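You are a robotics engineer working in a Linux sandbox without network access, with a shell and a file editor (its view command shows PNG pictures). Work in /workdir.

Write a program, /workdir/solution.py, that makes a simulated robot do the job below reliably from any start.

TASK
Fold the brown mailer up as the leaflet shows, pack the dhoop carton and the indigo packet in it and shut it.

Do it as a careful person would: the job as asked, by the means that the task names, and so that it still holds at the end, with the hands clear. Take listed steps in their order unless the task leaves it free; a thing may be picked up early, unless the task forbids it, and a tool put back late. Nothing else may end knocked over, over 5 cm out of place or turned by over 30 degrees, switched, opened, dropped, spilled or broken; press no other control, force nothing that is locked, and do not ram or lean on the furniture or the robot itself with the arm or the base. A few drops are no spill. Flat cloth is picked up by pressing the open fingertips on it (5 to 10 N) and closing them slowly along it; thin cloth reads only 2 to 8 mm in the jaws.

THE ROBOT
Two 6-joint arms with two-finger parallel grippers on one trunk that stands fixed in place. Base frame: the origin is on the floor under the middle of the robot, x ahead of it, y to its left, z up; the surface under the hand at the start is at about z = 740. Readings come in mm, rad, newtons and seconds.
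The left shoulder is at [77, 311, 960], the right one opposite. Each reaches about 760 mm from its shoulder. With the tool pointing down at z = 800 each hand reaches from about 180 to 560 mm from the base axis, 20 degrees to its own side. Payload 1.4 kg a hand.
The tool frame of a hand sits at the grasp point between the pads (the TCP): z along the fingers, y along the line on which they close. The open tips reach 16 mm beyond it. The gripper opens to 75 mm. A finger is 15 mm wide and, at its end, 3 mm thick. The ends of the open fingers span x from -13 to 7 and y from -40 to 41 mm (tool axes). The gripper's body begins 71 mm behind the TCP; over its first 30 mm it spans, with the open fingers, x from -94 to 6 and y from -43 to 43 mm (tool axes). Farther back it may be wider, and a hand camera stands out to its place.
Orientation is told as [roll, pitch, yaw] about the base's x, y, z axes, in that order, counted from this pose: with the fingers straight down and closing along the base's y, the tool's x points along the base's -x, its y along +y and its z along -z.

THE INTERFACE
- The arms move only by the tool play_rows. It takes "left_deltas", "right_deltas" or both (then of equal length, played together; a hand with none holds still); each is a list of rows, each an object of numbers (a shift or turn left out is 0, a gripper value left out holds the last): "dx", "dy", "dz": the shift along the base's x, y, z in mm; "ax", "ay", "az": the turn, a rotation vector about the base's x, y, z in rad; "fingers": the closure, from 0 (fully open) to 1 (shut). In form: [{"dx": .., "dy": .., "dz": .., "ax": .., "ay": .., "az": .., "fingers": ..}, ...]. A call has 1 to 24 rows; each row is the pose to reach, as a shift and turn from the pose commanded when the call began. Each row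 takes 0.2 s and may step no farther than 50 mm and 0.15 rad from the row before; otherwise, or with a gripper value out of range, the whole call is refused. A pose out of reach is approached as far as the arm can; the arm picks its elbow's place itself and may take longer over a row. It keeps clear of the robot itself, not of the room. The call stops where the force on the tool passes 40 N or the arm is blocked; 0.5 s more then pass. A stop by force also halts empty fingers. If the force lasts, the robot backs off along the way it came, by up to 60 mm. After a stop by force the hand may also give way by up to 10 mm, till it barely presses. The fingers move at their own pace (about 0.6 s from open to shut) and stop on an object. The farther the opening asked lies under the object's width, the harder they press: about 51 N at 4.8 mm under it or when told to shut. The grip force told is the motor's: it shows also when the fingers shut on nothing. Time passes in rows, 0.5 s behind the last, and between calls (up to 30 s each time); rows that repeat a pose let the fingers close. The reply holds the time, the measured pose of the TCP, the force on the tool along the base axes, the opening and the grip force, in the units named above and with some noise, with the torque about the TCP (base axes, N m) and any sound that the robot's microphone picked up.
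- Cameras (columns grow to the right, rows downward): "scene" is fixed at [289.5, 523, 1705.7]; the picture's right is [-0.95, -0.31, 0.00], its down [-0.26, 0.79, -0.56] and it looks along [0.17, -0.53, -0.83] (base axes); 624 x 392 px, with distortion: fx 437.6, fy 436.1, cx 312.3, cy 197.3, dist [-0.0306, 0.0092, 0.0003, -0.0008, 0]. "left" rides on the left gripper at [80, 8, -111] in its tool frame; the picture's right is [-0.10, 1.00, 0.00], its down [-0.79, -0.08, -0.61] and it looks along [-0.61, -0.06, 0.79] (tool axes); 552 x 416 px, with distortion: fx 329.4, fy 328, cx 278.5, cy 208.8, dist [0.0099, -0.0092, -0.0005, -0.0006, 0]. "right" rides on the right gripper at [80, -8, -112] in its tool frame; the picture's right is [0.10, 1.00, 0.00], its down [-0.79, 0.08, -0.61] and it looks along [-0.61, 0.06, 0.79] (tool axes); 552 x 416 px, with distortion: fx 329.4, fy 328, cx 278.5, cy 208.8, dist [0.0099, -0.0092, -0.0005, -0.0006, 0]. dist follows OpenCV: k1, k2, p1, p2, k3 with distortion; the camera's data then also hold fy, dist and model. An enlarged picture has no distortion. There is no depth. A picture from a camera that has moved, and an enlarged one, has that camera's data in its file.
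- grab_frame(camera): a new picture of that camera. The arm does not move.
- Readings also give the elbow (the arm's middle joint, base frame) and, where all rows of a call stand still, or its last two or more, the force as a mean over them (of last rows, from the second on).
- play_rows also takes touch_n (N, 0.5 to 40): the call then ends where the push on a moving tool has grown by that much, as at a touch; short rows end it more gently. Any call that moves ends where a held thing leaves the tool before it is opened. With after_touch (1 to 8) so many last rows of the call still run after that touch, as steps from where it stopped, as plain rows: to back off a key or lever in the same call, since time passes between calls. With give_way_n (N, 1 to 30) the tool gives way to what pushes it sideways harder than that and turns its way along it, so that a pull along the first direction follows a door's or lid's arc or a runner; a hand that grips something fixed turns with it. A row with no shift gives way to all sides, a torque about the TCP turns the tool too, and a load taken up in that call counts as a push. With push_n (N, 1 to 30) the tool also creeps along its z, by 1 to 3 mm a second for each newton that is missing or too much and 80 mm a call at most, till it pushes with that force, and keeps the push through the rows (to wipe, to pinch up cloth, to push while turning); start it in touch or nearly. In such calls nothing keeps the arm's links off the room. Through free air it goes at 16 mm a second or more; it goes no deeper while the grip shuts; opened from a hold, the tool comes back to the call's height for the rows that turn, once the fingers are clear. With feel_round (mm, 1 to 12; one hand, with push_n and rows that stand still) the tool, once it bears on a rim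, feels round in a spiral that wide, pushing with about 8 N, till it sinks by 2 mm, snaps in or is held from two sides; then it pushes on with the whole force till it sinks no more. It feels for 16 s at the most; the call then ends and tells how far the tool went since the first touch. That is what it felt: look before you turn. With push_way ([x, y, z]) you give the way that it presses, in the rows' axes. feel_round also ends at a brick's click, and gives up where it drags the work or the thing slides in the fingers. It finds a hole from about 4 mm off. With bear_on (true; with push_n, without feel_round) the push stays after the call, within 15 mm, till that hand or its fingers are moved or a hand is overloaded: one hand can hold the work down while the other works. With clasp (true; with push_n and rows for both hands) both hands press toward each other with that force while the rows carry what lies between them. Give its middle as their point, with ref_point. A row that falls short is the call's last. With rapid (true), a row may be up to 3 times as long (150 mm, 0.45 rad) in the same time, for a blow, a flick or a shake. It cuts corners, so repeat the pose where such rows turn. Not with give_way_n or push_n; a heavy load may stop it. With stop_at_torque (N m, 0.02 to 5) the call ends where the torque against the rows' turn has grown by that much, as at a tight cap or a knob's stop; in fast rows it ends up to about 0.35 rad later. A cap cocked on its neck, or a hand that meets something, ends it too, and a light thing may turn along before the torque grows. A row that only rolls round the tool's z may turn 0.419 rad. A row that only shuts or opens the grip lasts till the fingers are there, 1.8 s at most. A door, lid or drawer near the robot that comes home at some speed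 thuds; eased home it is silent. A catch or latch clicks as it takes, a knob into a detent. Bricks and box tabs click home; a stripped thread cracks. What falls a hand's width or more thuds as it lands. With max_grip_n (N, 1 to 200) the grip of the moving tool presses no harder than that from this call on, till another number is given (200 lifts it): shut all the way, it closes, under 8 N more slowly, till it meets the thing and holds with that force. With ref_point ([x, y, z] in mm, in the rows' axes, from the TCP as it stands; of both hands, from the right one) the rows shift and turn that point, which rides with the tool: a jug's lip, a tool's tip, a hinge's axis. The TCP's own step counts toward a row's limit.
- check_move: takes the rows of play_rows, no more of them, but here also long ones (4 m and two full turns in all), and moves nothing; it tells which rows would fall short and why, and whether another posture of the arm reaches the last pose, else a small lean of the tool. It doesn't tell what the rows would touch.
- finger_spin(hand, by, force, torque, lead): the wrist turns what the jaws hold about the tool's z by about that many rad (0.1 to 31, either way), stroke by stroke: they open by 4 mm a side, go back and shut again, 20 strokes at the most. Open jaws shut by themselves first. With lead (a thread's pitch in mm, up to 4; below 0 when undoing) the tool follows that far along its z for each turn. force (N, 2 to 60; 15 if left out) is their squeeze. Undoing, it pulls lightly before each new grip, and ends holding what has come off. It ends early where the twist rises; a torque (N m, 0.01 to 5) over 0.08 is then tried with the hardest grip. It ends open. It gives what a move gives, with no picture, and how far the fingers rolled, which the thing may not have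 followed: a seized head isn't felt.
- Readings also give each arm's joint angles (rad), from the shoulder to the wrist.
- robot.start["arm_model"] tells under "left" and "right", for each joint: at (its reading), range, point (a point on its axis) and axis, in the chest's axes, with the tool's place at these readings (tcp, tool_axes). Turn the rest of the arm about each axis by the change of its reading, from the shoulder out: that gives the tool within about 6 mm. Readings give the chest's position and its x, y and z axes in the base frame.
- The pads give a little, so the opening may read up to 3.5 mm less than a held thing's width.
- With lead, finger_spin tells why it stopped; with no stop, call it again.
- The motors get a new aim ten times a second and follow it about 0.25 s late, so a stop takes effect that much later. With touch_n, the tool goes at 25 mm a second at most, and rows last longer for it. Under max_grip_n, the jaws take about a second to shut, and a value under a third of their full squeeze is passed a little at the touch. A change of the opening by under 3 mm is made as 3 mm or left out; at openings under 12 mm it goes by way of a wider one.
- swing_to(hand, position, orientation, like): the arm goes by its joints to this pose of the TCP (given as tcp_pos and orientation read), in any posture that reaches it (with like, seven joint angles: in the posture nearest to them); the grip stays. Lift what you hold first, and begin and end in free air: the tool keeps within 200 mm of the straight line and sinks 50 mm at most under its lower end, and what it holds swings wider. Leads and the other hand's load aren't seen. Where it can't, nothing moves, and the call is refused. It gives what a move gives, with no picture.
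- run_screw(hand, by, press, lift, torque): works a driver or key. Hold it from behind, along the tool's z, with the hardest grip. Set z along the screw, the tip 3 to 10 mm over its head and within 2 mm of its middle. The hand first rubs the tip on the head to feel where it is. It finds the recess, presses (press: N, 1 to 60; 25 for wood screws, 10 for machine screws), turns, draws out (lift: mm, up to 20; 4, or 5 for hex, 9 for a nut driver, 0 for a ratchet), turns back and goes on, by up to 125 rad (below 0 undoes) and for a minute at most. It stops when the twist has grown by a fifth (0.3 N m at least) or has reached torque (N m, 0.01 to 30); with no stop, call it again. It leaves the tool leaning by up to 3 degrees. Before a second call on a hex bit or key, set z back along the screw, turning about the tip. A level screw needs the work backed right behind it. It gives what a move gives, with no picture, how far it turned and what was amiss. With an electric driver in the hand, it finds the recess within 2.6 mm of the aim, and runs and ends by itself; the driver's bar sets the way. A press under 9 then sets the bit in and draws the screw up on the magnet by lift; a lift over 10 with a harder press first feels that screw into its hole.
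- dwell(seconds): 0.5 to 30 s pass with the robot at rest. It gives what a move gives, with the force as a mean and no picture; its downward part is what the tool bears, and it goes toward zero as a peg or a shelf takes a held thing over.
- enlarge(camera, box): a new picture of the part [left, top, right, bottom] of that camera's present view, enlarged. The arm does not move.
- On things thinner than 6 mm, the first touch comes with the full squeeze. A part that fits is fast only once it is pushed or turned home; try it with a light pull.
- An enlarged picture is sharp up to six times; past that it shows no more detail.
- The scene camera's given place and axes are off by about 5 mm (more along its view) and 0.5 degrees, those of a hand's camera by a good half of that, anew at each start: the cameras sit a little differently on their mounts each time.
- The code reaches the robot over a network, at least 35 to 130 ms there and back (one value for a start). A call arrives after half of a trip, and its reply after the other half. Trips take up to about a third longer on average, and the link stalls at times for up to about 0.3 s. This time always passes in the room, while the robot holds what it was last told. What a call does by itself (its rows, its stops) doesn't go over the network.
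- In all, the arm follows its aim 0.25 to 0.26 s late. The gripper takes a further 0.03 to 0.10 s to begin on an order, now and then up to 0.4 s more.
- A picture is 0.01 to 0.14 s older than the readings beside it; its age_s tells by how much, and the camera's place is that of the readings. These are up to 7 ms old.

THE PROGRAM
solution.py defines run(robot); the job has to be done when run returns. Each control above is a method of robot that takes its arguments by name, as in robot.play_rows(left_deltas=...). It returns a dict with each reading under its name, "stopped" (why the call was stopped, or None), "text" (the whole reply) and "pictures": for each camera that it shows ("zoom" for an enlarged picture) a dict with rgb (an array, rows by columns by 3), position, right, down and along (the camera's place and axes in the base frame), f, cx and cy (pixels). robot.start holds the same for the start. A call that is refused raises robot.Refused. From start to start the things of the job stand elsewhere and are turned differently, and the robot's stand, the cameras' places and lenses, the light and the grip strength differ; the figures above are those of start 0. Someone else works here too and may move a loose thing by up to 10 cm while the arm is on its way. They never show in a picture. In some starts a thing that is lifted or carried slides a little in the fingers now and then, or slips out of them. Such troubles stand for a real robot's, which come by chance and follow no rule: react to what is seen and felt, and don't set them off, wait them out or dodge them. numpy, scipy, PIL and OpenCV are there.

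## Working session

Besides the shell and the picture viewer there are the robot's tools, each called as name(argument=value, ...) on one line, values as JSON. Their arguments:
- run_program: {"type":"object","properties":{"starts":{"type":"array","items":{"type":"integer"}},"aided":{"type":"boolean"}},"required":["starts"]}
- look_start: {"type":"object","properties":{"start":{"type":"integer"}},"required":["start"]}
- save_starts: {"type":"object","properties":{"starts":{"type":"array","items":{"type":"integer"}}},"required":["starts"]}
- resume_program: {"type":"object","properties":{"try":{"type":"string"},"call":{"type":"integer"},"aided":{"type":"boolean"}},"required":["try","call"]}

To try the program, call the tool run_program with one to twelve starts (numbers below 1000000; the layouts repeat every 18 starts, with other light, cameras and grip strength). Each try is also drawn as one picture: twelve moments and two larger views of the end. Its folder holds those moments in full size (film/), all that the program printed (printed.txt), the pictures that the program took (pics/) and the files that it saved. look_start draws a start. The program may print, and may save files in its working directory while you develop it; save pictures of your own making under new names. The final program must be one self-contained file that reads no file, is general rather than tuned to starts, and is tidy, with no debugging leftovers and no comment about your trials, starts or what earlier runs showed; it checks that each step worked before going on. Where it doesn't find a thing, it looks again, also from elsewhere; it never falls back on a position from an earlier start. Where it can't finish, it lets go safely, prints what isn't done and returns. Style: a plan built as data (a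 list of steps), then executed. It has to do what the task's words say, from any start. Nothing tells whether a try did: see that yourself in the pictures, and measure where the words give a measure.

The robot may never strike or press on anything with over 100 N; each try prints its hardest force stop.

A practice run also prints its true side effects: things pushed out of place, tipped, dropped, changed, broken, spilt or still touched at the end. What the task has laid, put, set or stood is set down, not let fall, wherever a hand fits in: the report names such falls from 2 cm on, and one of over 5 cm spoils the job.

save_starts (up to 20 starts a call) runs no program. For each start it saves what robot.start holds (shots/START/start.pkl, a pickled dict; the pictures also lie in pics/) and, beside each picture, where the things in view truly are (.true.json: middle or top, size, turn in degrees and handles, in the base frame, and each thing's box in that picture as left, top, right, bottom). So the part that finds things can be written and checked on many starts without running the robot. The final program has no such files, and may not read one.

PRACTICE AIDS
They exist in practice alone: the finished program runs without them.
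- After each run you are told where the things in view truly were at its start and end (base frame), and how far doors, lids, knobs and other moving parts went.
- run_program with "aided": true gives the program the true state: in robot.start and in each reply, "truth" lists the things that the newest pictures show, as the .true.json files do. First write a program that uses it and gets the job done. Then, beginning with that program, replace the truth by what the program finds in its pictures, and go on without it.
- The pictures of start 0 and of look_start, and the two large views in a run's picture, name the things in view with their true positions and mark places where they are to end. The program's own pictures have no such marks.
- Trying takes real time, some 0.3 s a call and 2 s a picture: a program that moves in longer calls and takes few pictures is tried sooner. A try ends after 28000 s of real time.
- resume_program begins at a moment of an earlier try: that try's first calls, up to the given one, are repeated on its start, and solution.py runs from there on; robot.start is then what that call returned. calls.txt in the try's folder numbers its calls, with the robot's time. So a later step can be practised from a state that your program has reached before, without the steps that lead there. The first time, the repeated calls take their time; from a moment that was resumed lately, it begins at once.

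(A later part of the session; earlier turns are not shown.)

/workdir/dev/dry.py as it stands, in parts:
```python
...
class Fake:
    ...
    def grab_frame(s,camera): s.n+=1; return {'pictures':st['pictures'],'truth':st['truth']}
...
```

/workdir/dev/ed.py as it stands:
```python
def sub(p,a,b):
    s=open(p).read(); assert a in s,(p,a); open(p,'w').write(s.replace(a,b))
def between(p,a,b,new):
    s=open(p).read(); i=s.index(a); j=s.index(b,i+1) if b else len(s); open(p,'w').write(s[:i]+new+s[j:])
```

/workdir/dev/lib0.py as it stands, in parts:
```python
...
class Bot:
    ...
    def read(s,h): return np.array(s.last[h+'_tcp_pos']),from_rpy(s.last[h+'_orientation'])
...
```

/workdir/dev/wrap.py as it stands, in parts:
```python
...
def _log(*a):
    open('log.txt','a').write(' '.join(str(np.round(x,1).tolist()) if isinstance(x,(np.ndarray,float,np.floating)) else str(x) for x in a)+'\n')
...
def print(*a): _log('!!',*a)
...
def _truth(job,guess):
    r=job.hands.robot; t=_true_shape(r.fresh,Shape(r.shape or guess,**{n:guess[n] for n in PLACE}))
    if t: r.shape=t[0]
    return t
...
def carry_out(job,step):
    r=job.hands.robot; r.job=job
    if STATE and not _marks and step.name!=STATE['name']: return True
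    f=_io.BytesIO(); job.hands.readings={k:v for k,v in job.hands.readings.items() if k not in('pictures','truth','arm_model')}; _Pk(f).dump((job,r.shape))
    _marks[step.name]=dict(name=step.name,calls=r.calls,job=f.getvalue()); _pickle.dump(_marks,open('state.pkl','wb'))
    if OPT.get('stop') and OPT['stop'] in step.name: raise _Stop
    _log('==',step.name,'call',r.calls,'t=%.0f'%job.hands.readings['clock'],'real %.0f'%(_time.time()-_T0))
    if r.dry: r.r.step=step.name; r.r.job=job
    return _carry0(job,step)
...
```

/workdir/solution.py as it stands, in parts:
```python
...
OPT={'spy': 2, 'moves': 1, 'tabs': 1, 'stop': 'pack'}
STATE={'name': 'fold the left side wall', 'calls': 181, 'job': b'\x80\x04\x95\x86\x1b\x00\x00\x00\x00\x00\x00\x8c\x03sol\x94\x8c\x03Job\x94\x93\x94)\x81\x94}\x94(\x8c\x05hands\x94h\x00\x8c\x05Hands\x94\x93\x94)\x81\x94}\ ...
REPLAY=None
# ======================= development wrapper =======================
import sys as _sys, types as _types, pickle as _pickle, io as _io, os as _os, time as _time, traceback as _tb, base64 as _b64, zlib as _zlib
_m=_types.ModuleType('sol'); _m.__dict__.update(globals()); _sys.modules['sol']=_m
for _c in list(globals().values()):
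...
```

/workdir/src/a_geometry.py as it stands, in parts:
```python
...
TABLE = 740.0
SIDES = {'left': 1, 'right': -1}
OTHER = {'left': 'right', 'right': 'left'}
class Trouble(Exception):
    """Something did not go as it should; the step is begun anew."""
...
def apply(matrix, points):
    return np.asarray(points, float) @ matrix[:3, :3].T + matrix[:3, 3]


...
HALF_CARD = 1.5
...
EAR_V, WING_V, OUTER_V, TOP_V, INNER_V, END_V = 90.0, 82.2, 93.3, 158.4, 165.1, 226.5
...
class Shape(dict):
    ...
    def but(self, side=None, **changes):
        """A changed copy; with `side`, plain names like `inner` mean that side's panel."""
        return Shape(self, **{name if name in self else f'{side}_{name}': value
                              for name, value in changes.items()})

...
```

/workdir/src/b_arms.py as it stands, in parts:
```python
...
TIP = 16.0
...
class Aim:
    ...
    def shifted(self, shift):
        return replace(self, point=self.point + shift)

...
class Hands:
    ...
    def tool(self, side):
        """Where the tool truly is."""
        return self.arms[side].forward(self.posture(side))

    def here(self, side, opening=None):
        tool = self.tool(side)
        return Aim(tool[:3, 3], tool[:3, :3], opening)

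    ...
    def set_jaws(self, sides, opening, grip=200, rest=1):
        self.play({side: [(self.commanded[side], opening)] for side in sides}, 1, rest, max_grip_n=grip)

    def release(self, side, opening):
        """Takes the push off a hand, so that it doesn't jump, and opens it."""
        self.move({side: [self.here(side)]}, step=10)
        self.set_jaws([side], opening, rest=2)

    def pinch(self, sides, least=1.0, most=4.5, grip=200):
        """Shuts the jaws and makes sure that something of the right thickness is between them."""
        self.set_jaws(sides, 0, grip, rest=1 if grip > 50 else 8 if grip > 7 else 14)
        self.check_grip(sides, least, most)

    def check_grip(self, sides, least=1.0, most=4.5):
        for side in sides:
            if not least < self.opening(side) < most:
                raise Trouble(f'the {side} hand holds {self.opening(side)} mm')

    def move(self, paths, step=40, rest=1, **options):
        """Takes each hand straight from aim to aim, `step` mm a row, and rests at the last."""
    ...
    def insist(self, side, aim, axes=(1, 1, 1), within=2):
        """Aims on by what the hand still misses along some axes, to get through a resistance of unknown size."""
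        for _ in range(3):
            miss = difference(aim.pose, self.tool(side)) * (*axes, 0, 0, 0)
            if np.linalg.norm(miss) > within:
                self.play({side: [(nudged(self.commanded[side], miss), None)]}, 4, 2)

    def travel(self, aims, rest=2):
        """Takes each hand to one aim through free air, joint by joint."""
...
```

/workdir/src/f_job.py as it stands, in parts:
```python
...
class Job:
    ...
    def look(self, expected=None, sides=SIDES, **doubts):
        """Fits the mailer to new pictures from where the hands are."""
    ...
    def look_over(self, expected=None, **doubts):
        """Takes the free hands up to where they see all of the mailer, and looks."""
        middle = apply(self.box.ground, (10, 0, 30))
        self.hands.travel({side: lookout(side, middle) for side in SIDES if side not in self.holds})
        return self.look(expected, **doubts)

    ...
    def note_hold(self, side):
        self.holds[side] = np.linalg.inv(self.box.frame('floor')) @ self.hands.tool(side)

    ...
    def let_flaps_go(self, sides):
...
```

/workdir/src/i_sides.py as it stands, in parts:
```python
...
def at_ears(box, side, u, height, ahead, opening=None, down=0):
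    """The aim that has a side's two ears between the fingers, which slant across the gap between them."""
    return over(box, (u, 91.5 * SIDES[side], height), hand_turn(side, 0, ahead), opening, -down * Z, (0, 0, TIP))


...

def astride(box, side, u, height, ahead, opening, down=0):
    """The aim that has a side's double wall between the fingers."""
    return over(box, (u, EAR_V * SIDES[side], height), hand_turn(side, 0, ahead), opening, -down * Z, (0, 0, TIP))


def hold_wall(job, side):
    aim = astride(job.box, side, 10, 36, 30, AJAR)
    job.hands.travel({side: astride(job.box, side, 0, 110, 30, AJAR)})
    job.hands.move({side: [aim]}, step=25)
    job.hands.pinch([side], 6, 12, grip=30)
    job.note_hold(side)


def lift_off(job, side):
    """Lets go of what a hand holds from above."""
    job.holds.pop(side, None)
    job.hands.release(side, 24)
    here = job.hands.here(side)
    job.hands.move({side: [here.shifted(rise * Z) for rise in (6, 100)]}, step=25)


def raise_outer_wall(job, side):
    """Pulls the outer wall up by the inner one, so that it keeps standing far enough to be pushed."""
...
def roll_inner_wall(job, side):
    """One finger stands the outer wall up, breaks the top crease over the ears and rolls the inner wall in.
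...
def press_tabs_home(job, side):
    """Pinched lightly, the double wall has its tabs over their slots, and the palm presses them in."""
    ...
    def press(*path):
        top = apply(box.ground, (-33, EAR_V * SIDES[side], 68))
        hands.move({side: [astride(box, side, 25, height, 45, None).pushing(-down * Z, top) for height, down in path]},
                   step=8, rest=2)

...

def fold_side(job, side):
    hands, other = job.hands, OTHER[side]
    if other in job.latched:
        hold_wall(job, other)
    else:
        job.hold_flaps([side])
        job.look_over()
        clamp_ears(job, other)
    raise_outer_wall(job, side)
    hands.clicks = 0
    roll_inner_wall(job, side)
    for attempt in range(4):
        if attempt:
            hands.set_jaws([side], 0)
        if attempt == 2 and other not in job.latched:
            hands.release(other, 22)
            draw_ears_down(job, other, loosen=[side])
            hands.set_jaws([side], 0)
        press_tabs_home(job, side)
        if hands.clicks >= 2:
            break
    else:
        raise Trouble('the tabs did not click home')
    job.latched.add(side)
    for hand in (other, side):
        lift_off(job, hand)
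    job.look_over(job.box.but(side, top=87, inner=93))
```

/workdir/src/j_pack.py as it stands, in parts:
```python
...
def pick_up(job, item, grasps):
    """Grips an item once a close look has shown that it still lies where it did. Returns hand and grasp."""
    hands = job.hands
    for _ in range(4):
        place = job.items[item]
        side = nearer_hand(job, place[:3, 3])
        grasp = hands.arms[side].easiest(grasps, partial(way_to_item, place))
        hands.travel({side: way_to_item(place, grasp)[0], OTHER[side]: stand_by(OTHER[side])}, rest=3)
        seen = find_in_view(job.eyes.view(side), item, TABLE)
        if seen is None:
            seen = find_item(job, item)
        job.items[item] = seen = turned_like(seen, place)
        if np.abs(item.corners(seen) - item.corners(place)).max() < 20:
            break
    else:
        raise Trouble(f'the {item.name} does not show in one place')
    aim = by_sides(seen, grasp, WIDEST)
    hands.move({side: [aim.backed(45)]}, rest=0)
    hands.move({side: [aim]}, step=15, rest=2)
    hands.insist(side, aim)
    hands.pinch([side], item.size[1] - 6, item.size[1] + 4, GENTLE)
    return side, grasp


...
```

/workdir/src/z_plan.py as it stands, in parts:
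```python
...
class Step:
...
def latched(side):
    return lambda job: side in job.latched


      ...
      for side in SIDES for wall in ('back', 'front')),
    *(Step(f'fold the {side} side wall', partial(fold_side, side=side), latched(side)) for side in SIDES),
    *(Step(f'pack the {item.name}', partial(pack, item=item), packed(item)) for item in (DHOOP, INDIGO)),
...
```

```bash
cd /workdir; ./sm 077 | sed -E 's/ L=-[0-9]+//; s/ [lr](fe|be)=[0-9]+//g; s/\| [0-9]+,[-0-9]+,[-0-9]+ y[-0-9.]+ p[-0-9]+ /| /' | grep -v "raise_out\|clamp_ear \|hold_" | cut -c1-150
```

```text
== fold the left side wall call 181 t=398 real 0
183 fold_side r [-36,-85,192] e [1,2,-2] F [-1,1,-1] w74.5 g0 | r-0 F=83 B=79 lt=4 li=62
look 185 fold_side q0.87 n646 err[0.2 1.3 1.2] 391,3,0 y1.9 p0 r-0 F=83 B=79(+3) lt=4(-4) li=62(-3)(+3)
191 draw_ears r [11,-91,25] e [1,1,3] F [0,0,2] w21.6 g0 | r-0 F=83 B=79 lt=4 li=62 ri=35
193 insist r [9,-91,21] e [1,2,2] F [0,0,2] w21.6 g0 | r-0 F=83 B=79 lt=4 li=62 ri=35
195 pinch r [10,-91,21] e [2,2,2] F [-2,-1,1] w2.5 g21 | r-0 F=83 B=79 lt=4 li=61 ri=35
197 draw_ears r [4,-89,4] e [30,19,27] F [0,1,14] w2.5 g22 | r0 F=92 B=92 lt=4 li=61 ri=35
199 draw_ears r [5,-88,5] e [1,1,1] F [-2,0,0] w2.5 g21 | r-0 F=92 B=92 lt=4 li=61 ri=35
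201 draw_ears r [5,-88,6] e [-2,-1,-5] F [-1,1,-1] w2.5 g22 | r-0 F=92 B=92 lt=4 li=61 ri=35
203 insist r [6,-88,7] e [-2,-1,-6] F [0,0,0] w2.5 g22 | r-0 F=92 B=92 lt=4 li=61 ri=35
205 insist r [6,-88,8] e [-2,-1,-6] F [0,1,-1] w2.5 g22 | r-1 F=92 B=92 lt=4 li=61 ri=35
207 draw_ears r [5,-88,9] e [-2,-2,-5] F [0,0,0] w2.5 g30 | r-1 F=92 B=92 lt=5 li=61 ri=35
look 209 clamp_ears/draw_ears_down q0.77 n277 err[2.7 1.8 2.0] 390,3,3 y1.8 p-0 r-1 F=92 B=92(-3)(+3) lt=5(-5) li=61(-3) ri=35(+3)
225 roll_inne l [-11,218,141] e [-3,-2,1] F [-1,-1,1] w51.4 g0 | r-1 F=92 B=92 lo=38 li=36 ri=35
227 roll_inne l [-5,178,42] e [0,2,-1] F [-2,0,0] w51.4 g0 | r-1 F=92 B=92 lo=38 li=36 ri=35
229 roll_inne l [-8,115,68] e [-2,4,-1] F [-1,2,1] w51.4 g0 | r-1 F=92 B=92 lo=86 lt=2 li=37 ri=35
231 roll_inne l [-9,103,62] e [8,-2,14] F [2,3,5] w51.7 g0 | r-1 F=92 B=92 lt=11 li=57 ri=35
233 roll_inne l [-9,103,60] e [15,-6,23] F [-1,4,10] w51.7 g1 | r-1 F=92 B=92 lt=15 li=68 ri=35
235 roll_inne l [-9,101,57] e [18,-12,29] F [0,4,11] w51.9 g2 | r-1 F=92 B=92 lt=30 li=71 ri=35
237 roll_inne l [-8,100,56] e [18,-17,36] F [-2,3,14] w52.1 g2 | r-1 F=92 B=92 lt=34 li=68 ri=35
239 roll_inne l [-8,100,45] e [20,-23,33] F [0,1,9] w52.1 g3 | r-1 lo=86 lt=70 li=69 ri=35
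241 roll_inne l [-8,80,54] e [0,0,4] F [-3,2,3] w51.7 g0 | r-1 lo=79 lt=54 li=54 ri=35
243 roll_inne l [-7,77,44] e [3,-4,7] F [-1,1,2] w39.7 g1 | r-1 lo=85 lt=65 li=64 ri=35
245 roll_inne l [-7,77,35] e [4,-5,8] F [-1,1,3] w31.7 g1 | F91.3 B91.3 z2 r-1 ltab v50.8 z16.1 o87.4 t71.8
247 roll_inne l [-7,81,27] e [5,-5,7] F [0,0,2] w23.3 g1 | F91.1 B91.2 z1 r-1 ltab v66.4 z6.4 o88.7 t75.3
249 roll_inne l [-7,87,26] e [5,-6,9] F [-1,0,2] w17.6 g1 | F91.0 B91.0 z2 r-1 ltab v76.4 z4.1 o89.3 t70.2
251 roll_inne l [-7,89,28] e [1,0,2] F [-1,2,1] w8.4 g58 | F91.0 B91.0 z3 r-1 ltab v87.2 z2.6 o90.0 t74.5
look 253 fold_side/roll_inner_wall q0.70 n169 err[0.4 2.3 1.4] 389,-4,3 y3.0 p-0 r-1 lt=74(-9) li=106(+10)(-5) ri=35(+9)
255 press_tab l [-6,90,28] e [1,0,2] F [0,0,0] w9.2 g6 | F91.0 B91.0 z3 r-1 ltab v87.1 z2.6 o90.0 t74.5
257 press l [16,92,26] e [-9,1,-3] F [-3,1,4] w9.9 g6 | F91.0 B91.0 z2 r-1 ltab v87.1 z2.6 o90.4 t73.7
259 press l [17,91,15] e [31,-26,37] F [-2,2,15] w10.1 g8 | F91.1 B91.0 z3 r-1 ltab v87.0 z2.6 o90.4 t73.8
261 press l [17,91,11] e [52,-41,52] F [-3,2,22] w10.1 g7 | F90.9 B90.9 z2 r-1 ltab v87.1 z2.5 o90.4 t75.0
263 press_tab l [17,90,11] e [52,-42,51] F [-2,3,23] w13.7 g3 | F90.8 B90.8 z2 r-1 ltab v85.9 z2.4 o89.7 t76.7
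265 press l [13,93,5] e [67,-52,59] F [-3,2,27] w13.4 g2 | F90.8 B90.8 z2 r-1 ltab v85.8 z2.3 o89.7 t77.3
267 press l [23,90,20] e [-2,0,-4] F [0,0,-1] w13.0 g1 | F90.8 B90.7 z2 r-1 ltab v85.9 z2.2 o89.7 t78.0
>> 268 fold_side/play_once heard: click, click
269 fold_side l [22,90,20] e [-3,0,-4] F [-2,0,1] w9.0 g58 | F90.3 B90.3 z2 r-1 ltab v87.0 z2.0 o90.3 t79.7
271 press_tab l [21,90,20] e [-4,0,-4] F [0,1,1] w9.7 g10 | F90.3 B90.3 z2 r-1 ltab v87.0 z2.0 o90.3 t79.7
273 press l [20,92,22] e [-5,1,-7] F [0,0,-1] w9.4 g9 | F90.3 B90.3 z3 r-0 ltab v87.2 z2.0 o89.9 t79.8
275 press l [19,92,14] e [33,-26,36] F [-2,0,16] w9.9 g7 | F90.3 B90.3 z2 r-1 ltab v87.0 z1.8 o90.3 t80.9
277 press l [18,92,13] e [53,-40,53] F [-2,0,24] w9.9 g6 | F90.3 B90.3 z2 r-1 ltab v87.0 z1.7 o90.3 t81.8
279 press l [21,92,18] e [-4,2,-6] F [0,0,0] w9.9 g6 | F90.3 B90.3 z2 r-1 ltab v87.1 z1.7 o89.9 t82.0
281 release r [8,-88,11] e [1,-1,0] F [0,-1,0] w2.5 g30 | r-1 lt=82 li=98 ri=35
283 release r [8,-88,11] e [1,-1,0] F [-1,-1,0] w24.6 g0 | r0 lt=82 li=98 ri=35
285 lift_off r [8,-91,108] e [0,-3,-3] F [0,0,-1] w24.6 g0 | r0 lt=82 li=98
287 release l [21,92,18] e [0,0,0] F [0,0,0] w9.4 g5 | r0 lt=82 li=98
289 release l [21,92,18] e [0,0,0] F [0,0,1] w23.5 g0 | r0 lt=81 li=98
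291 lift_off l [20,93,115] e [-1,1,-3] F [0,0,-1] w23.5 g0 | r0 lt=81 li=98 ri=35
293 fold_side l [-23,92,194] e [2,0,0] F [-3,0,0] w74.5 g0 r [-37,-86,194] e [1,1,0] F [-2,0,0] w75.0 g0 | r0 lt=81 li=98
look 295 fold_side q0.78 n633 err[-0.9 2.2 1.1] 399,-2,-0 y1.3 p0 r0(-9) lt=81(+5) li=98(-5)(+5) ri=35(+3)
== fold the right side wall call 295 t=510 real 303
301 pinch l [8,92,36] e [-3,2,0] F [0,0,0] w8.8 g39 | r0 lt=81 li=99
323 roll_inne r [-11,-217,139] e [-3,3,-1] F [1,-1,0] w51.4 g0 | r0 lt=81 li=99 ro=42 ri=35
325 roll_inne r [-8,-177,40] e [-3,-1,-2] F [1,0,-4] w51.4 g0 | r0 lt=81 li=99 ro=42 ri=35
327 roll_inne r [-8,-114,66] e [-2,-4,-2] F [0,-2,0] w51.4 g0 | r0 lt=81 li=99 ro=87 ri=35
329 roll_inne r [-9,-104,61] e [9,-1,14] F [-3,-4,6] w51.7 g0 | r0 lt=81 li=99 rt=12 ri=56
331 roll_inne r [-8,-102,58] e [16,4,23] F [3,-4,8] w51.7 g0 | r0 lt=81 li=99 rt=26 ri=64
333 roll_inne r [-10,-97,49] e [18,13,23] F [0,-1,5] w51.7 g2 | r0 lt=81 li=99 rt=61 ri=60
335 roll_inne r [-10,-99,40] e [16,16,22] F [-1,1,5] w51.9 g2 | F90.3 B90.2 z-0 r0 rtab v47.4 z19.0 o87.0 t72.5
337 roll_inne r [-10,-100,37] e [17,21,26] F [0,2,7] w52.1 g2 | F90.3 B90.2 z0 r0 rtab v52.0 z14.6 o87.6 t74.7
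339 roll_inne r [-9,-83,51] e [-1,-3,1] F [-1,0,1] w48.7 g1 | r0 lt=81 li=99 ro=77 rt=57 ri=55
341 roll_inne r [-9,-79,44] e [1,2,7] F [-1,-1,1] w38.9 g0 | r0 lt=81 li=99 ro=86 rt=66 ri=60
343 roll_inne r [-8,-79,36] e [3,3,8] F [2,-1,3] w32.1 g1 | F90.3 B90.2 z-0 r0 rtab v47.4 z16.5 o89.1 t75.5
345 roll_inne r [-7,-83,29] e [4,3,8] F [-1,-1,2] w22.5 g1 | F90.3 B90.2 z-0 r0 rtab v65.5 z5.4 o88.8 t85.3
347 roll_inne r [-7,-85,29] e [5,7,12] F [0,-1,5] w18.1 g6 | F90.3 B90.2 z-0 r0 rtab v70.6 z3.7 o89.0 t85.9
349 roll_inne r [-7,-89,31] e [1,1,5] F [-2,-2,2] w8.6 g57 | F89.3 B89.2 z0 r0 rtab v87.2 z2.2 o89.9 t77.9
look 351 fold_side/roll_inner_wall q0.88 n203 err[2.1 3.9 1.1] 400,1,0 y1.1 p-0 r0 lt=81(+5) li=99(-9)(-4)(+9) rt=78(-15) ri=102(+10)
353 press_tab r [-8,-89,31] e [1,1,5] F [-2,-1,1] w9.4 g6 | F89.3 B89.2 z0 r0 rtab v87.1 z2.2 o89.8 t78.0
355 press r [16,-89,27] e [-9,1,-2] F [-1,0,1] w9.4 g6 | F89.3 B89.2 z-0 r0 rtab v87.1 z2.1 o90.2 t79.0
>> 356 press/play_once heard: click, click
357 press r [18,-89,14] e [38,28,39] F [-1,0,14] w9.4 g7 | F89.3 B89.2 z0 r0 rtab v87.1 z2.0 o90.4 t79.6
359 press r [17,-90,12] e [61,41,56] F [-3,1,24] w9.4 g6 | F89.3 B89.2 z0 r0 rtab v87.1 z1.0 o90.0 t87.9
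361 press r [19,-89,17] e [-6,0,-7] F [-1,0,-1] w9.4 g6 | F89.3 B89.2 z1 r-0 rtab v87.1 z0.9 o89.6 t89.7
363 release l [8,90,36] e [1,1,0] F [1,-1,0] w8.8 g39 | r-0 lt=81 li=99
365 release l [7,91,35] e [0,2,-2] F [1,-2,-1] w23.7 g0 | r-1 lt=80 li=99
367 lift_off l [7,91,131] e [-1,0,-3] F [0,0,-1] w23.7 g0 | r-1 lt=80 li=99
369 release r [18,-89,16] e [-1,0,-1] F [-1,1,2] w9.2 g6 | r-1 lt=80 li=99
371 release r [18,-89,17] e [0,0,0] F [0,0,-1] w24.4 g0 | r0 lt=80 li=99
373 lift_off r [17,-91,115] e [-1,-1,-2] F [-3,-2,-1] w24.4 g0 | r0 lt=80 li=99
375 fold_side l [-27,92,195] e [1,1,0] F [-2,0,-2] w74.5 g0 r [-36,-87,196] e [-1,0,1] F [-2,0,0] w75.0 g0 | r0 lt=80 li=99
look 377 fold_side q0.75 n591 err[0.9 2.6 1.2] 409,2,-0 y2.8 p0 r0(-3)(-3) lt=80(+9) li=99(-9)(-4)(-4)(+3)
stopped
end real 505
```

```bash
cd /workdir
cat > dev/x4.py <<'E'
def _fb(job):
    job.hands.robot.grab_frame(camera='scene'); s=_truth(job,job.box)[0]; h=job.hands
    return '%.0f,%.1f F%.1f B%.1f g%.0f f%.0f'%(*apply(np.linalg.inv(s.ground)@h.tool('right'),(0,0,TIP))[[0,2]],s['front'],s['back'],h.readings['right_grip_force'],h.readings['right_ft_force'][2])
def draw_ears_down(job,side,loosen=()):
    hands,box=job.hands,job.box
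    def height(): return apply(hands.tool(side),TIP*Z)[2]-TABLE
    for u,H,a0,a1,du,g in ((8,7,24,24,0,10),(8,9,24,24,0,10),(11,7,24,24,0,10),(5,7,24,24,0,10),(9,8,32,22,-2,10),(12,8,32,22,-2,10),(6,8,32,22,-2,10),(8,7,24,24,0,30),(8,7,24,24,-3,10)):
        out=[]; hands.move({side:[at_ears(box,side,u,14,a1,14)]},step=20,rest=0); hands.move({side:[at_ears(box,side,u+du,4,a1,14,4)]},step=5,rest=2); h0=height(); out.append('%.1f'%h0)
        start=at_ears(box,side,u,h0+H,a0); hands.move({side:[start.shifted(5*Z),start]},step=5,rest=2); hands.insist(side,start,within=1)
        hands.pinch([side],grip=g); out.append(_fb(job))
        hands.move({side:[at_ears(box,side,u+du,h0,a1,None,8)]},step=4,rest=2); out.append(_fb(job))
        hands.set_jaws([side],0,grip=30,rest=3); out.append(_fb(job))
        hands.release(side,14); _log((u,H,a0,a1,du,g),' | '.join(out))
    raise _Stop
E
./b "runs/077:left side@189" +dev/x4.py
```

```text
resume runs/077_start5 188 fold the left side wall
```

resume_program(try="runs/077_start5", call=188, aided=true)

```text
start 5: the program ran to its end; ended at 565 s after 112 calls; force stops 0; side effects: order box left inner is still touched; picture: runs/078_start5/film.png
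truly, at the start (base frame, mm): brown mailer middle [393.0, 37.0, 741.0], turned -84.0 degrees; dhoop carton middle [391.0, 367.0, 749.0], turned 173.0 degrees; brown mailer inside top [397.0, 37.0, 743.0], turned -84.0 degrees; indigo packet middle [427.0, -303.0, 751.0], turned -109.0 degrees; brown mailer left wall top middle [376.0, 198.0, 741.0], turned to 0.0 degrees (shut 90.0, open 0.0); brown mailer left inner wall middle [373.0, 233.0, 741.0], turned to 0.0 degrees (shut 90.0, open 0.0); brown mailer left outer wall middle [380.0, 162.0, 741.0], turned to -0.0 degrees (shut 90.0, open 0.0); brown mailer left front ear middle [294.0, 142.0, 741.0], turned to -0.0 degrees (shut 90.0, open 0.0); brown mailer right front ear middle [317.0, -86.0, 741.0], turned to -0.0 degrees (shut 90.0, open 0.0); brown mailer left back ear middle [468.0, 160.0, 741.0], turned to 0.0 degrees (shut 90.0, open 0.0); brown mailer front wall middle [304.0, 28.0, 741.0], turned to 0.0 degrees (shut 90.0, open 0.0); brown mailer right outer wall middle [406.0, -88.0, 741.0], turned to -0.0 degrees (shut 90.0, open 0.0); brown mailer right wall top middle [409.0, -124.0, 741.0], turned to 0.0 degrees (shut 90.0, open 0.0); brown mailer right inner wall middle [413.0, -159.0, 741.0], turned to 0.0 degrees (shut 90.0, open 0.0); brown mailer back wall middle [481.0, 46.0, 741.0], turned to -0.0 degrees (shut 90.0, open 0.0); brown mailer left lid wing middle [558.0, 161.0, 741.0], turned to 0.0 degrees (shut 90.0, open 0.0)
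truly, at the end (base frame, mm): brown mailer middle [390.0, 1.0, 742.0], turned -88.0 degrees; dhoop carton middle [391.0, 367.0, 749.0], turned 173.0 degrees; brown mailer inside top [394.0, 1.0, 743.0], turned -88.0 degrees; brown mailer left inner wall middle [384.0, 180.0, 771.0], turned to 60.7 degrees (shut 90.0, open 0.0); brown mailer right front ear middle [358.0, -91.0, 775.0], turned to 86.8 degrees (shut 90.0, open 0.0); brown mailer right outer wall middle [394.0, -125.0, 742.0], turned to -0.0 degrees (shut 90.0, open 0.0); brown mailer right back ear middle [431.0, -89.0, 777.0], turned to 86.5 degrees (shut 90.0, open 0.0); brown mailer left wall top middle [385.0, 163.0, 742.0], turned to 4.2 degrees (shut 90.0, open 0.0); brown mailer left outer wall middle [386.0, 127.0, 741.0], turned to -0.0 degrees (shut 90.0, open 0.0); brown mailer right wall top middle [396.0, -160.0, 742.0], turned to 1.2 degrees (shut 90.0, open 0.0); brown mailer left front ear middle [352.0, 92.0, 775.0], turned to 86.4 degrees (shut 90.0, open 0.0); brown mailer right inner wall middle [397.0, -189.0, 761.0], turned to 35.3 degrees (shut 90.0, open 0.0); brown mailer left back ear middle [425.0, 94.0, 777.0], turned to 86.6 degrees (shut 90.0, open 0.0); brown mailer front wall middle [330.0, -1.0, 773.0], turned to 83.1 degrees (shut 90.0, open 0.0); brown mailer back wall middle [453.0, 3.0, 774.0], turned to 79.4 degrees (shut 90.0, open 0.0); brown mailer left lid wing middle [496.0, 111.0, 842.0], turned to -1.4 degrees (shut 90.0, open 0.0)
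truly, parts that move: brown mailer left wall top turns from 90 (shut) to 0 (open) degrees: 0 at the start, 0 to 4.5 on the way, 4.2 at the end; brown mailer left inner wall turns from 90 (shut) to 0 (open) degrees: 0 at the start, 0 to 61.5 on the way, 60.7 at the end; brown mailer left outer wall turns from 90 (shut) to 0 (open) degrees: -0 at the start, -0 to 0.1 on the way, -0 at the end; brown mailer left front ear turns from 90 (shut) to 0 (open) degrees: -0 at the start, -0 to 86.4 on the way, 86.4 at the end; brown mailer right front ear turns from 90 (shut) to 0 (open) degrees: -0 at the start, -0 to 89.3 on the way, 86.8 at the end; brown mailer left back ear turns from 90 (shut) to 0 (open) degrees: 0 at the start, 0 to 86.6 on the way, 86.6 at the end; brown mailer front wall turns from 90 (shut) to 0 (open) degrees: 0 at the start, 0 to 87 on the way, 83.1 at the end; brown mailer right outer wall turns from 90 (shut) to 0 (open) degrees: -0 at the start, -0 to 0.8 on the way, -0 at the end
```

```bash
cd /workdir; ./lg | cut -c1-200 | head -24
```

```text
### runs/078_start5
== fold the left side wall call 181 t=398 real 0
-- live after call 188
(8, 7, 24, 24, 0, 10) 3.8 | 11,11.0 F83.0 B79.6 g15 f0 | 8,3.8 F87.0 B86.7 g12 f7 | 8,3.9 F87.0 B86.8 g28 f8
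(8, 9, 24, 24, 0, 10) 3.9 | 11,11.9 F83.0 B79.8 g14 f0 | 8,4.2 F85.6 B87.6 g12 f6 | 8,4.1 F85.8 B87.8 g28 f8
(11, 7, 24, 24, 0, 10) 3.8 | 13,10.7 F83.1 B79.4 g14 f0 | 10,3.7 F83.1 B86.8 g11 f8 | 10,3.7 F83.1 B86.8 g27 f9
(5, 7, 24, 24, 0, 10) 4.2 | 8,11.2 F82.9 B79.4 g29 f0 | 7,9.7 F83.1 B79.6 g28 f12 | 7,9.7 F83.2 B79.6 g28 f14
(9, 8, 32, 22, -2, 10) 3.8 | 11,11.6 F83.0 B79.4 g27 f-0 | 8,7.0 F82.6 B83.6 g26 f10 | 8,7.0 F82.6 B83.7 g27 f9
(12, 8, 32, 22, -2, 10) 3.7 | 15,11.4 F82.2 B79.4 g14 f0 | 9,3.6 F81.9 B87.7 g12 f8 | 9,3.6 F81.9 B87.7 g27 f8
(6, 8, 32, 22, -2, 10) 3.7 | 9,12.1 F81.6 B79.2 g14 f1 | 5,3.9 F83.7 B87.6 g12 f8 | 5,3.9 F83.7 B87.6 g27 f8
(8, 7, 24, 24, 0, 30) 3.9 | 10,10.9 F83.1 B79.3 g30 f-1 | 9,8.3 F84.0 B81.5 g30 f10 | 9,8.3 F84.0 B81.5 g30 f10
(8, 7, 24, 24, -3, 10) 4.1 | 11,10.6 F83.1 B79.4 g14 f0 | 7,4.1 F84.5 B86.5 g12 f8 | 7,4.0 F84.5 B86.5 g27 f8
stopped
end real 391
```

```bash
cd /workdir; cat dev/core.py; python3 - <<'E'
import glob,pickle,sys,types,numpy as np,collections
R=collections.defaultdict(list)
for f in sorted(glob.glob('runs/0[5-7]*/look*.pkl')):
    d=pickle.load(open(f,'rb'))
    t=d['truth']
    if t and t['front']>70 and t['back']>70: R[d['where']].append((d['got']['front']-t['front'],d['got']['back']-t['back'],d['got']['lid']-t['lid']))
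for k,v in R.items(): v=np.array(v); print(k,len(v),v.mean(0).round(1),v.std(0).round(1))
E
```

```text
import glob,sys,os,pickle,json,time
for _f in sorted(glob.glob('/workdir/src/[a-z]_*.py')): exec(compile(open(_f).read(),_f,'exec'))
np.set_printoptions(suppress=True,linewidth=200,precision=2)
def overlay(view,shape,gain=1.2):
    im=np.clip(view.rgb[...,::-1]*gain,0,255).astype('u1').copy(); im[view.hidden>0]=im[view.hidden>0]*.6+(60,0,0)
    e=Edges(view,shape,4); w,s=e.match(shape,.8)
    for p,ok in zip(e.pixels,(s>0)&(abs(w)<2)): cv2.circle(im,tuple((p*16).round().astype(int)),16,(0,255,0) if ok else (0,0,255),-1,cv2.LINE_AA,4)
    return im
def sheet(ims,cols=3,scale=1,path='/tmp/a.png'):
    ims=list(ims)+[ims[0]*0]*(-len(ims)%cols); W=np.vstack([np.hstack(ims[i:i+cols]) for i in range(0,len(ims),cols)])
    cv2.imwrite(path,cv2.resize(W,None,fx=scale,fy=scale,interpolation=cv2.INTER_AREA))
fold_back_wall 3 [ 0.9  0.  -1.3] [1.5 0.  0.4]
fold_ear 18 [0.4 0.3 4.1] [1.8 0.2 2.5]
fold_side 26 [-0.1 -0.   5.8] [2.6 1.3 5. ]
fold_side/raise_outer_wall 16 [ 0.1 -0.5  7.6] [0.9 1.4 4.3]
fold_side/roll_inner_wall 15 [ 0.1 -1.5  8.1] [0.6 3.3 4.1]
fold_side/clamp_ears 7 [-0.2  0.9 10.9] [2.5 0.1 0.7]
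clamp_ears/draw_ears_down 12 [0.6 0.6 7.4] [0.7 4.2 3.5]
fold_side/draw_ears_down 9 [0.3 0.2 9.9] [2.2 3.1 2.5]
 1 [-0.7  0.3  9.1] [0. 0. 0.]
pack 3 [0.3 0.6 0.8] [0.1 0.1 1.5]
take_stock 6 [-0.6  0.2  1.1] [0.7 0.3 1.3]
shut_lid 5 [-1.6  1.2 21.8] [ 2.7  2.2 27.5]
```

```bash
cd /workdir
python3 - <<'E'
import sys; sys.path.insert(0,'dev')
from ed import *
between('src/i_sides.py','def draw_ears_down','def astride','''def draw_ears_down(job, side, u):
    """Pinches a side's two ears lightly and draws them down to the floor, which stands the front and back walls up."""
    hands, box = job.hands, job.box
    start = at_ears(box, side, u + 1.5, 21, 28, 16)
    hands.travel({side: at_ears(box, side, 0, 110, 28, 22)}, rest=0)
    hands.move({side: [at_ears(box, side, u, 70, 28), at_ears(box, side, u, 35, 28), start]}, step=20, rest=2)
    hands.insist(side, start, within=1)
    hands.pinch_lightly(side)
    hands.move({side: [at_ears(box, side, u, 2 * HALF_CARD, 22, down=11)]}, step=5, rest=2)
    hands.move({side: [hands.here(side)]}, step=5, rest=2)
    job.note_hold(side)


def hold_walls_upright(job, side):
    """Leaning out, the front and back walls lift their ears into the way of a side wall's top;
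    leaning in, they jam its inner wall. So one hand keeps them just short of upright."""
    hands, u = job.hands, 5
    job.let_flaps_go(SIDES)
    for _ in range(4):
        job.look_over()
        draw_ears_down(job, side, u)
        front = back = 92
        for _ in range(4):
            aim = hands.here(side).shifted(np.clip((front + back) / 2 - 87.7, -4, 4) * Z)
            hands.move({side: [aim]}, step=3, rest=2)
            hands.insist(side, aim, Z, within=0.7)
            job.look(job.box.but(front=88, back=88), front=5, back=5)
            front, back = job.box['front'], job.box['back']
            if walls_upright(job.box):
                hands.pinch([side])
                hands.move({side: [replace(hands.here(side), force=-4 * Z)]}, step=5)
                return
            if abs(front - back) > 4.5:
                break
        u += np.clip((front - back) / 2, -3, 3)
        lift_off(job, side)


def walls_upright(box):
    return all(85.2 < box[wall] < 89.7 for wall in ('front', 'back'))


''')
between('src/i_sides.py','def fold_side',None,'''def fold_side(job, side):
    hands, other = job.hands, OTHER[side]
    if other in job.latched:
        hold_wall(job, other)
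    raise_outer_wall(job, side)
    hands.clicks = 0
    roll_inner_wall(job, side)
    for _ in range(3):
        press_tabs_home(job, side)
        if hands.clicks >= 2:
            break
        hands.set_jaws([side], 0)
    else:
        raise Trouble('the tabs did not click home')
    job.latched.add(side)
    for hand in (other, side):
        lift_off(job, hand)
    job.look_over(job.box.but(side, top=87, inner=93))


''')
sub('src/i_sides.py','astride(box, side, 25, height, 45, None)','astride(box, side, 33, height, 45, None)')
sub('src/i_sides.py','(-33, EAR_V','(-27, EAR_V')
sub('src/b_arms.py','rest=1 if grip > 50 else 8 if grip > 7 else 14)','rest=1 if grip > 50 else 8)')
sub('src/b_arms.py','''    def check_grip(self''','''    def pinch_lightly(self, side):
        """Thin card is first met with the full squeeze, which doesn't always ease off again."""
        for _ in range(5):
            self.set_jaws([side], 0, grip=4, rest=14)
            self.check_grip([side])
            if self.readings[f'{side}_grip_force'] < 10:
                break
            self.set_jaws([side], 14, rest=2)

    def check_grip(self''')
sub('src/b_arms.py',"        for _ in range(3):\n            miss","        for _ in range(4):\n            miss")
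sub('src/z_plan.py',"    *(Step(f'fold the {side} side wall'","""    Step('hold the front and back walls upright', partial(hold_walls_upright, side='right'),
         lambda job: 'right' in job.holds and walls_upright(job.box)),
    *(Step(f'fold the {side} side wall'""")
s=open('dev/wrap.py').read()
s=s.replace("if STATE and not _marks and step.name!=STATE['name']: return True","if STATE and not _marks and (OPT.get('at') or STATE['name']) not in step.name: return True")
open('dev/wrap.py','w').write(s)
E
./b "runs/062_start5:left side" at=upright spy=2 moves=1 tabs=1 stop="right side"
```

```text
resume runs/062_start5 181 fold the left side wall
```

resume_program(try="runs/062_start5", call=181, aided=true)

```text
start 5: the program ran to its end; ended at 840 s after 492 calls; force stops 0; side effects: none; picture: runs/079_start5/film.png
truly, at the start (base frame, mm): brown mailer middle [393.0, 37.0, 741.0], turned -84.0 degrees; dhoop carton middle [391.0, 367.0, 749.0], turned 173.0 degrees; brown mailer inside top [397.0, 37.0, 743.0], turned -84.0 degrees; indigo packet middle [427.0, -303.0, 751.0], turned -109.0 degrees; brown mailer left wall top middle [376.0, 198.0, 741.0], turned to 0.0 degrees (shut 90.0, open 0.0); brown mailer left inner wall middle [373.0, 233.0, 741.0], turned to 0.0 degrees (shut 90.0, open 0.0); brown mailer left outer wall middle [380.0, 162.0, 741.0], turned to -0.0 degrees (shut 90.0, open 0.0); brown mailer left front ear middle [294.0, 142.0, 741.0], turned to -0.0 degrees (shut 90.0, open 0.0); brown mailer right front ear middle [317.0, -86.0, 741.0], turned to -0.0 degrees (shut 90.0, open 0.0); brown mailer left back ear middle [468.0, 160.0, 741.0], turned to 0.0 degrees (shut 90.0, open 0.0); brown mailer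 front wall middle [304.0, 28.0, 741.0], turned to 0.0 degrees (shut 90.0, open 0.0); brown mailer right outer wall middle [406.0, -88.0, 741.0], turned to -0.0 degrees (shut 90.0, open 0.0); brown mailer right wall top middle [409.0, -124.0, 741.0], turned to 0.0 degrees (shut 90.0, open 0.0); brown mailer right inner wall middle [413.0, -159.0, 741.0], turned to 0.0 degrees (shut 90.0, open 0.0); brown mailer back wall middle [481.0, 46.0, 741.0], turned to -0.0 degrees (shut 90.0, open 0.0); brown mailer left lid wing middle [558.0, 161.0, 741.0], turned to 0.0 degrees (shut 90.0, open 0.0)
truly, at the end (base frame, mm): brown mailer middle [317.0, -63.0, 741.0], turned -91.0 degrees; dhoop carton middle [391.0, 367.0, 749.0], turned 173.0 degrees; brown mailer inside top [321.0, -64.0, 743.0], turned -91.0 degrees; indigo packet middle [487.0, -363.0, 751.0], turned -108.0 degrees; brown mailer right back ear middle [353.0, -156.0, 777.0], turned to 86.6 degrees (shut 90.0, open 0.0); brown mailer right front ear middle [280.0, -154.0, 775.0], turned to 86.8 degrees (shut 90.0, open 0.0); brown mailer right lid wing middle [426.0, -172.0, 841.0], turned to -0.3 degrees (shut 90.0, open 0.0); brown mailer right outer wall middle [314.0, -189.0, 742.0], turned to 0.2 degrees (shut 90.0, open 0.0); brown mailer right wall top middle [313.0, -225.0, 742.0], turned to -0.3 degrees (shut 90.0, open 0.0); brown mailer back wall middle [380.0, -65.0, 774.0], turned to 79.2 degrees (shut 90.0, open 0.0); brown mailer front wall middle [257.0, -62.0, 773.0], turned to 83.2 degrees (shut 90.0, open 0.0); brown mailer lid middle [428.0, -66.0, 841.0], turned to -39.3 degrees (shut 90.0, open 0.0); brown mailer right inner wall middle [313.0, -255.0, 759.0], turned to 33.1 degrees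 (shut 90.0, open 0.0); brown mailer left lid wing middle [431.0, 40.0, 840.0], turned to -1.3 degrees (shut 90.0, open 0.0); brown mailer left front ear middle [284.0, 29.0, 775.0], turned to 86.1 degrees (shut 90.0, open 0.0); brown mailer left back ear middle [357.0, 27.0, 777.0], turned to 86.3 degrees (shut 90.0, open 0.0)
truly, parts that move: brown mailer left wall top turns from 90 (shut) to 0 (open) degrees: 0 at the start, 0 to 3.6 on the way, 0.8 at the end; brown mailer left inner wall turns from 90 (shut) to 0 (open) degrees: 0 at the start, 0 to 61.5 on the way, 35.1 at the end; brown mailer left outer wall turns from 90 (shut) to 0 (open) degrees: -0 at the start, -0 to 0.8 on the way, 0.1 at the end; brown mailer left front ear turns from 90 (shut) to 0 (open) degrees: -0 at the start, -0 to 86.4 on the way, 86.1 at the end; brown mailer right front ear turns from 90 (shut) to 0 (open) degrees: -0 at the start, -0 to 89.6 on the way, 86.8 at the end; brown mailer left back ear turns from 90 (shut) to 0 (open) degrees: 0 at the start, 0 to 86.6 on the way, 86.3 at the end; brown mailer front wall turns from 90 (shut) to 0 (open) degrees: 0 at the start, 0 to 92.4 on the way, 83.2 at the end; brown mailer right outer wall turns from 90 (shut) to 0 (open) degrees: -0 at the start, -0 to 0.8 on the way, 0.2 at the end
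```

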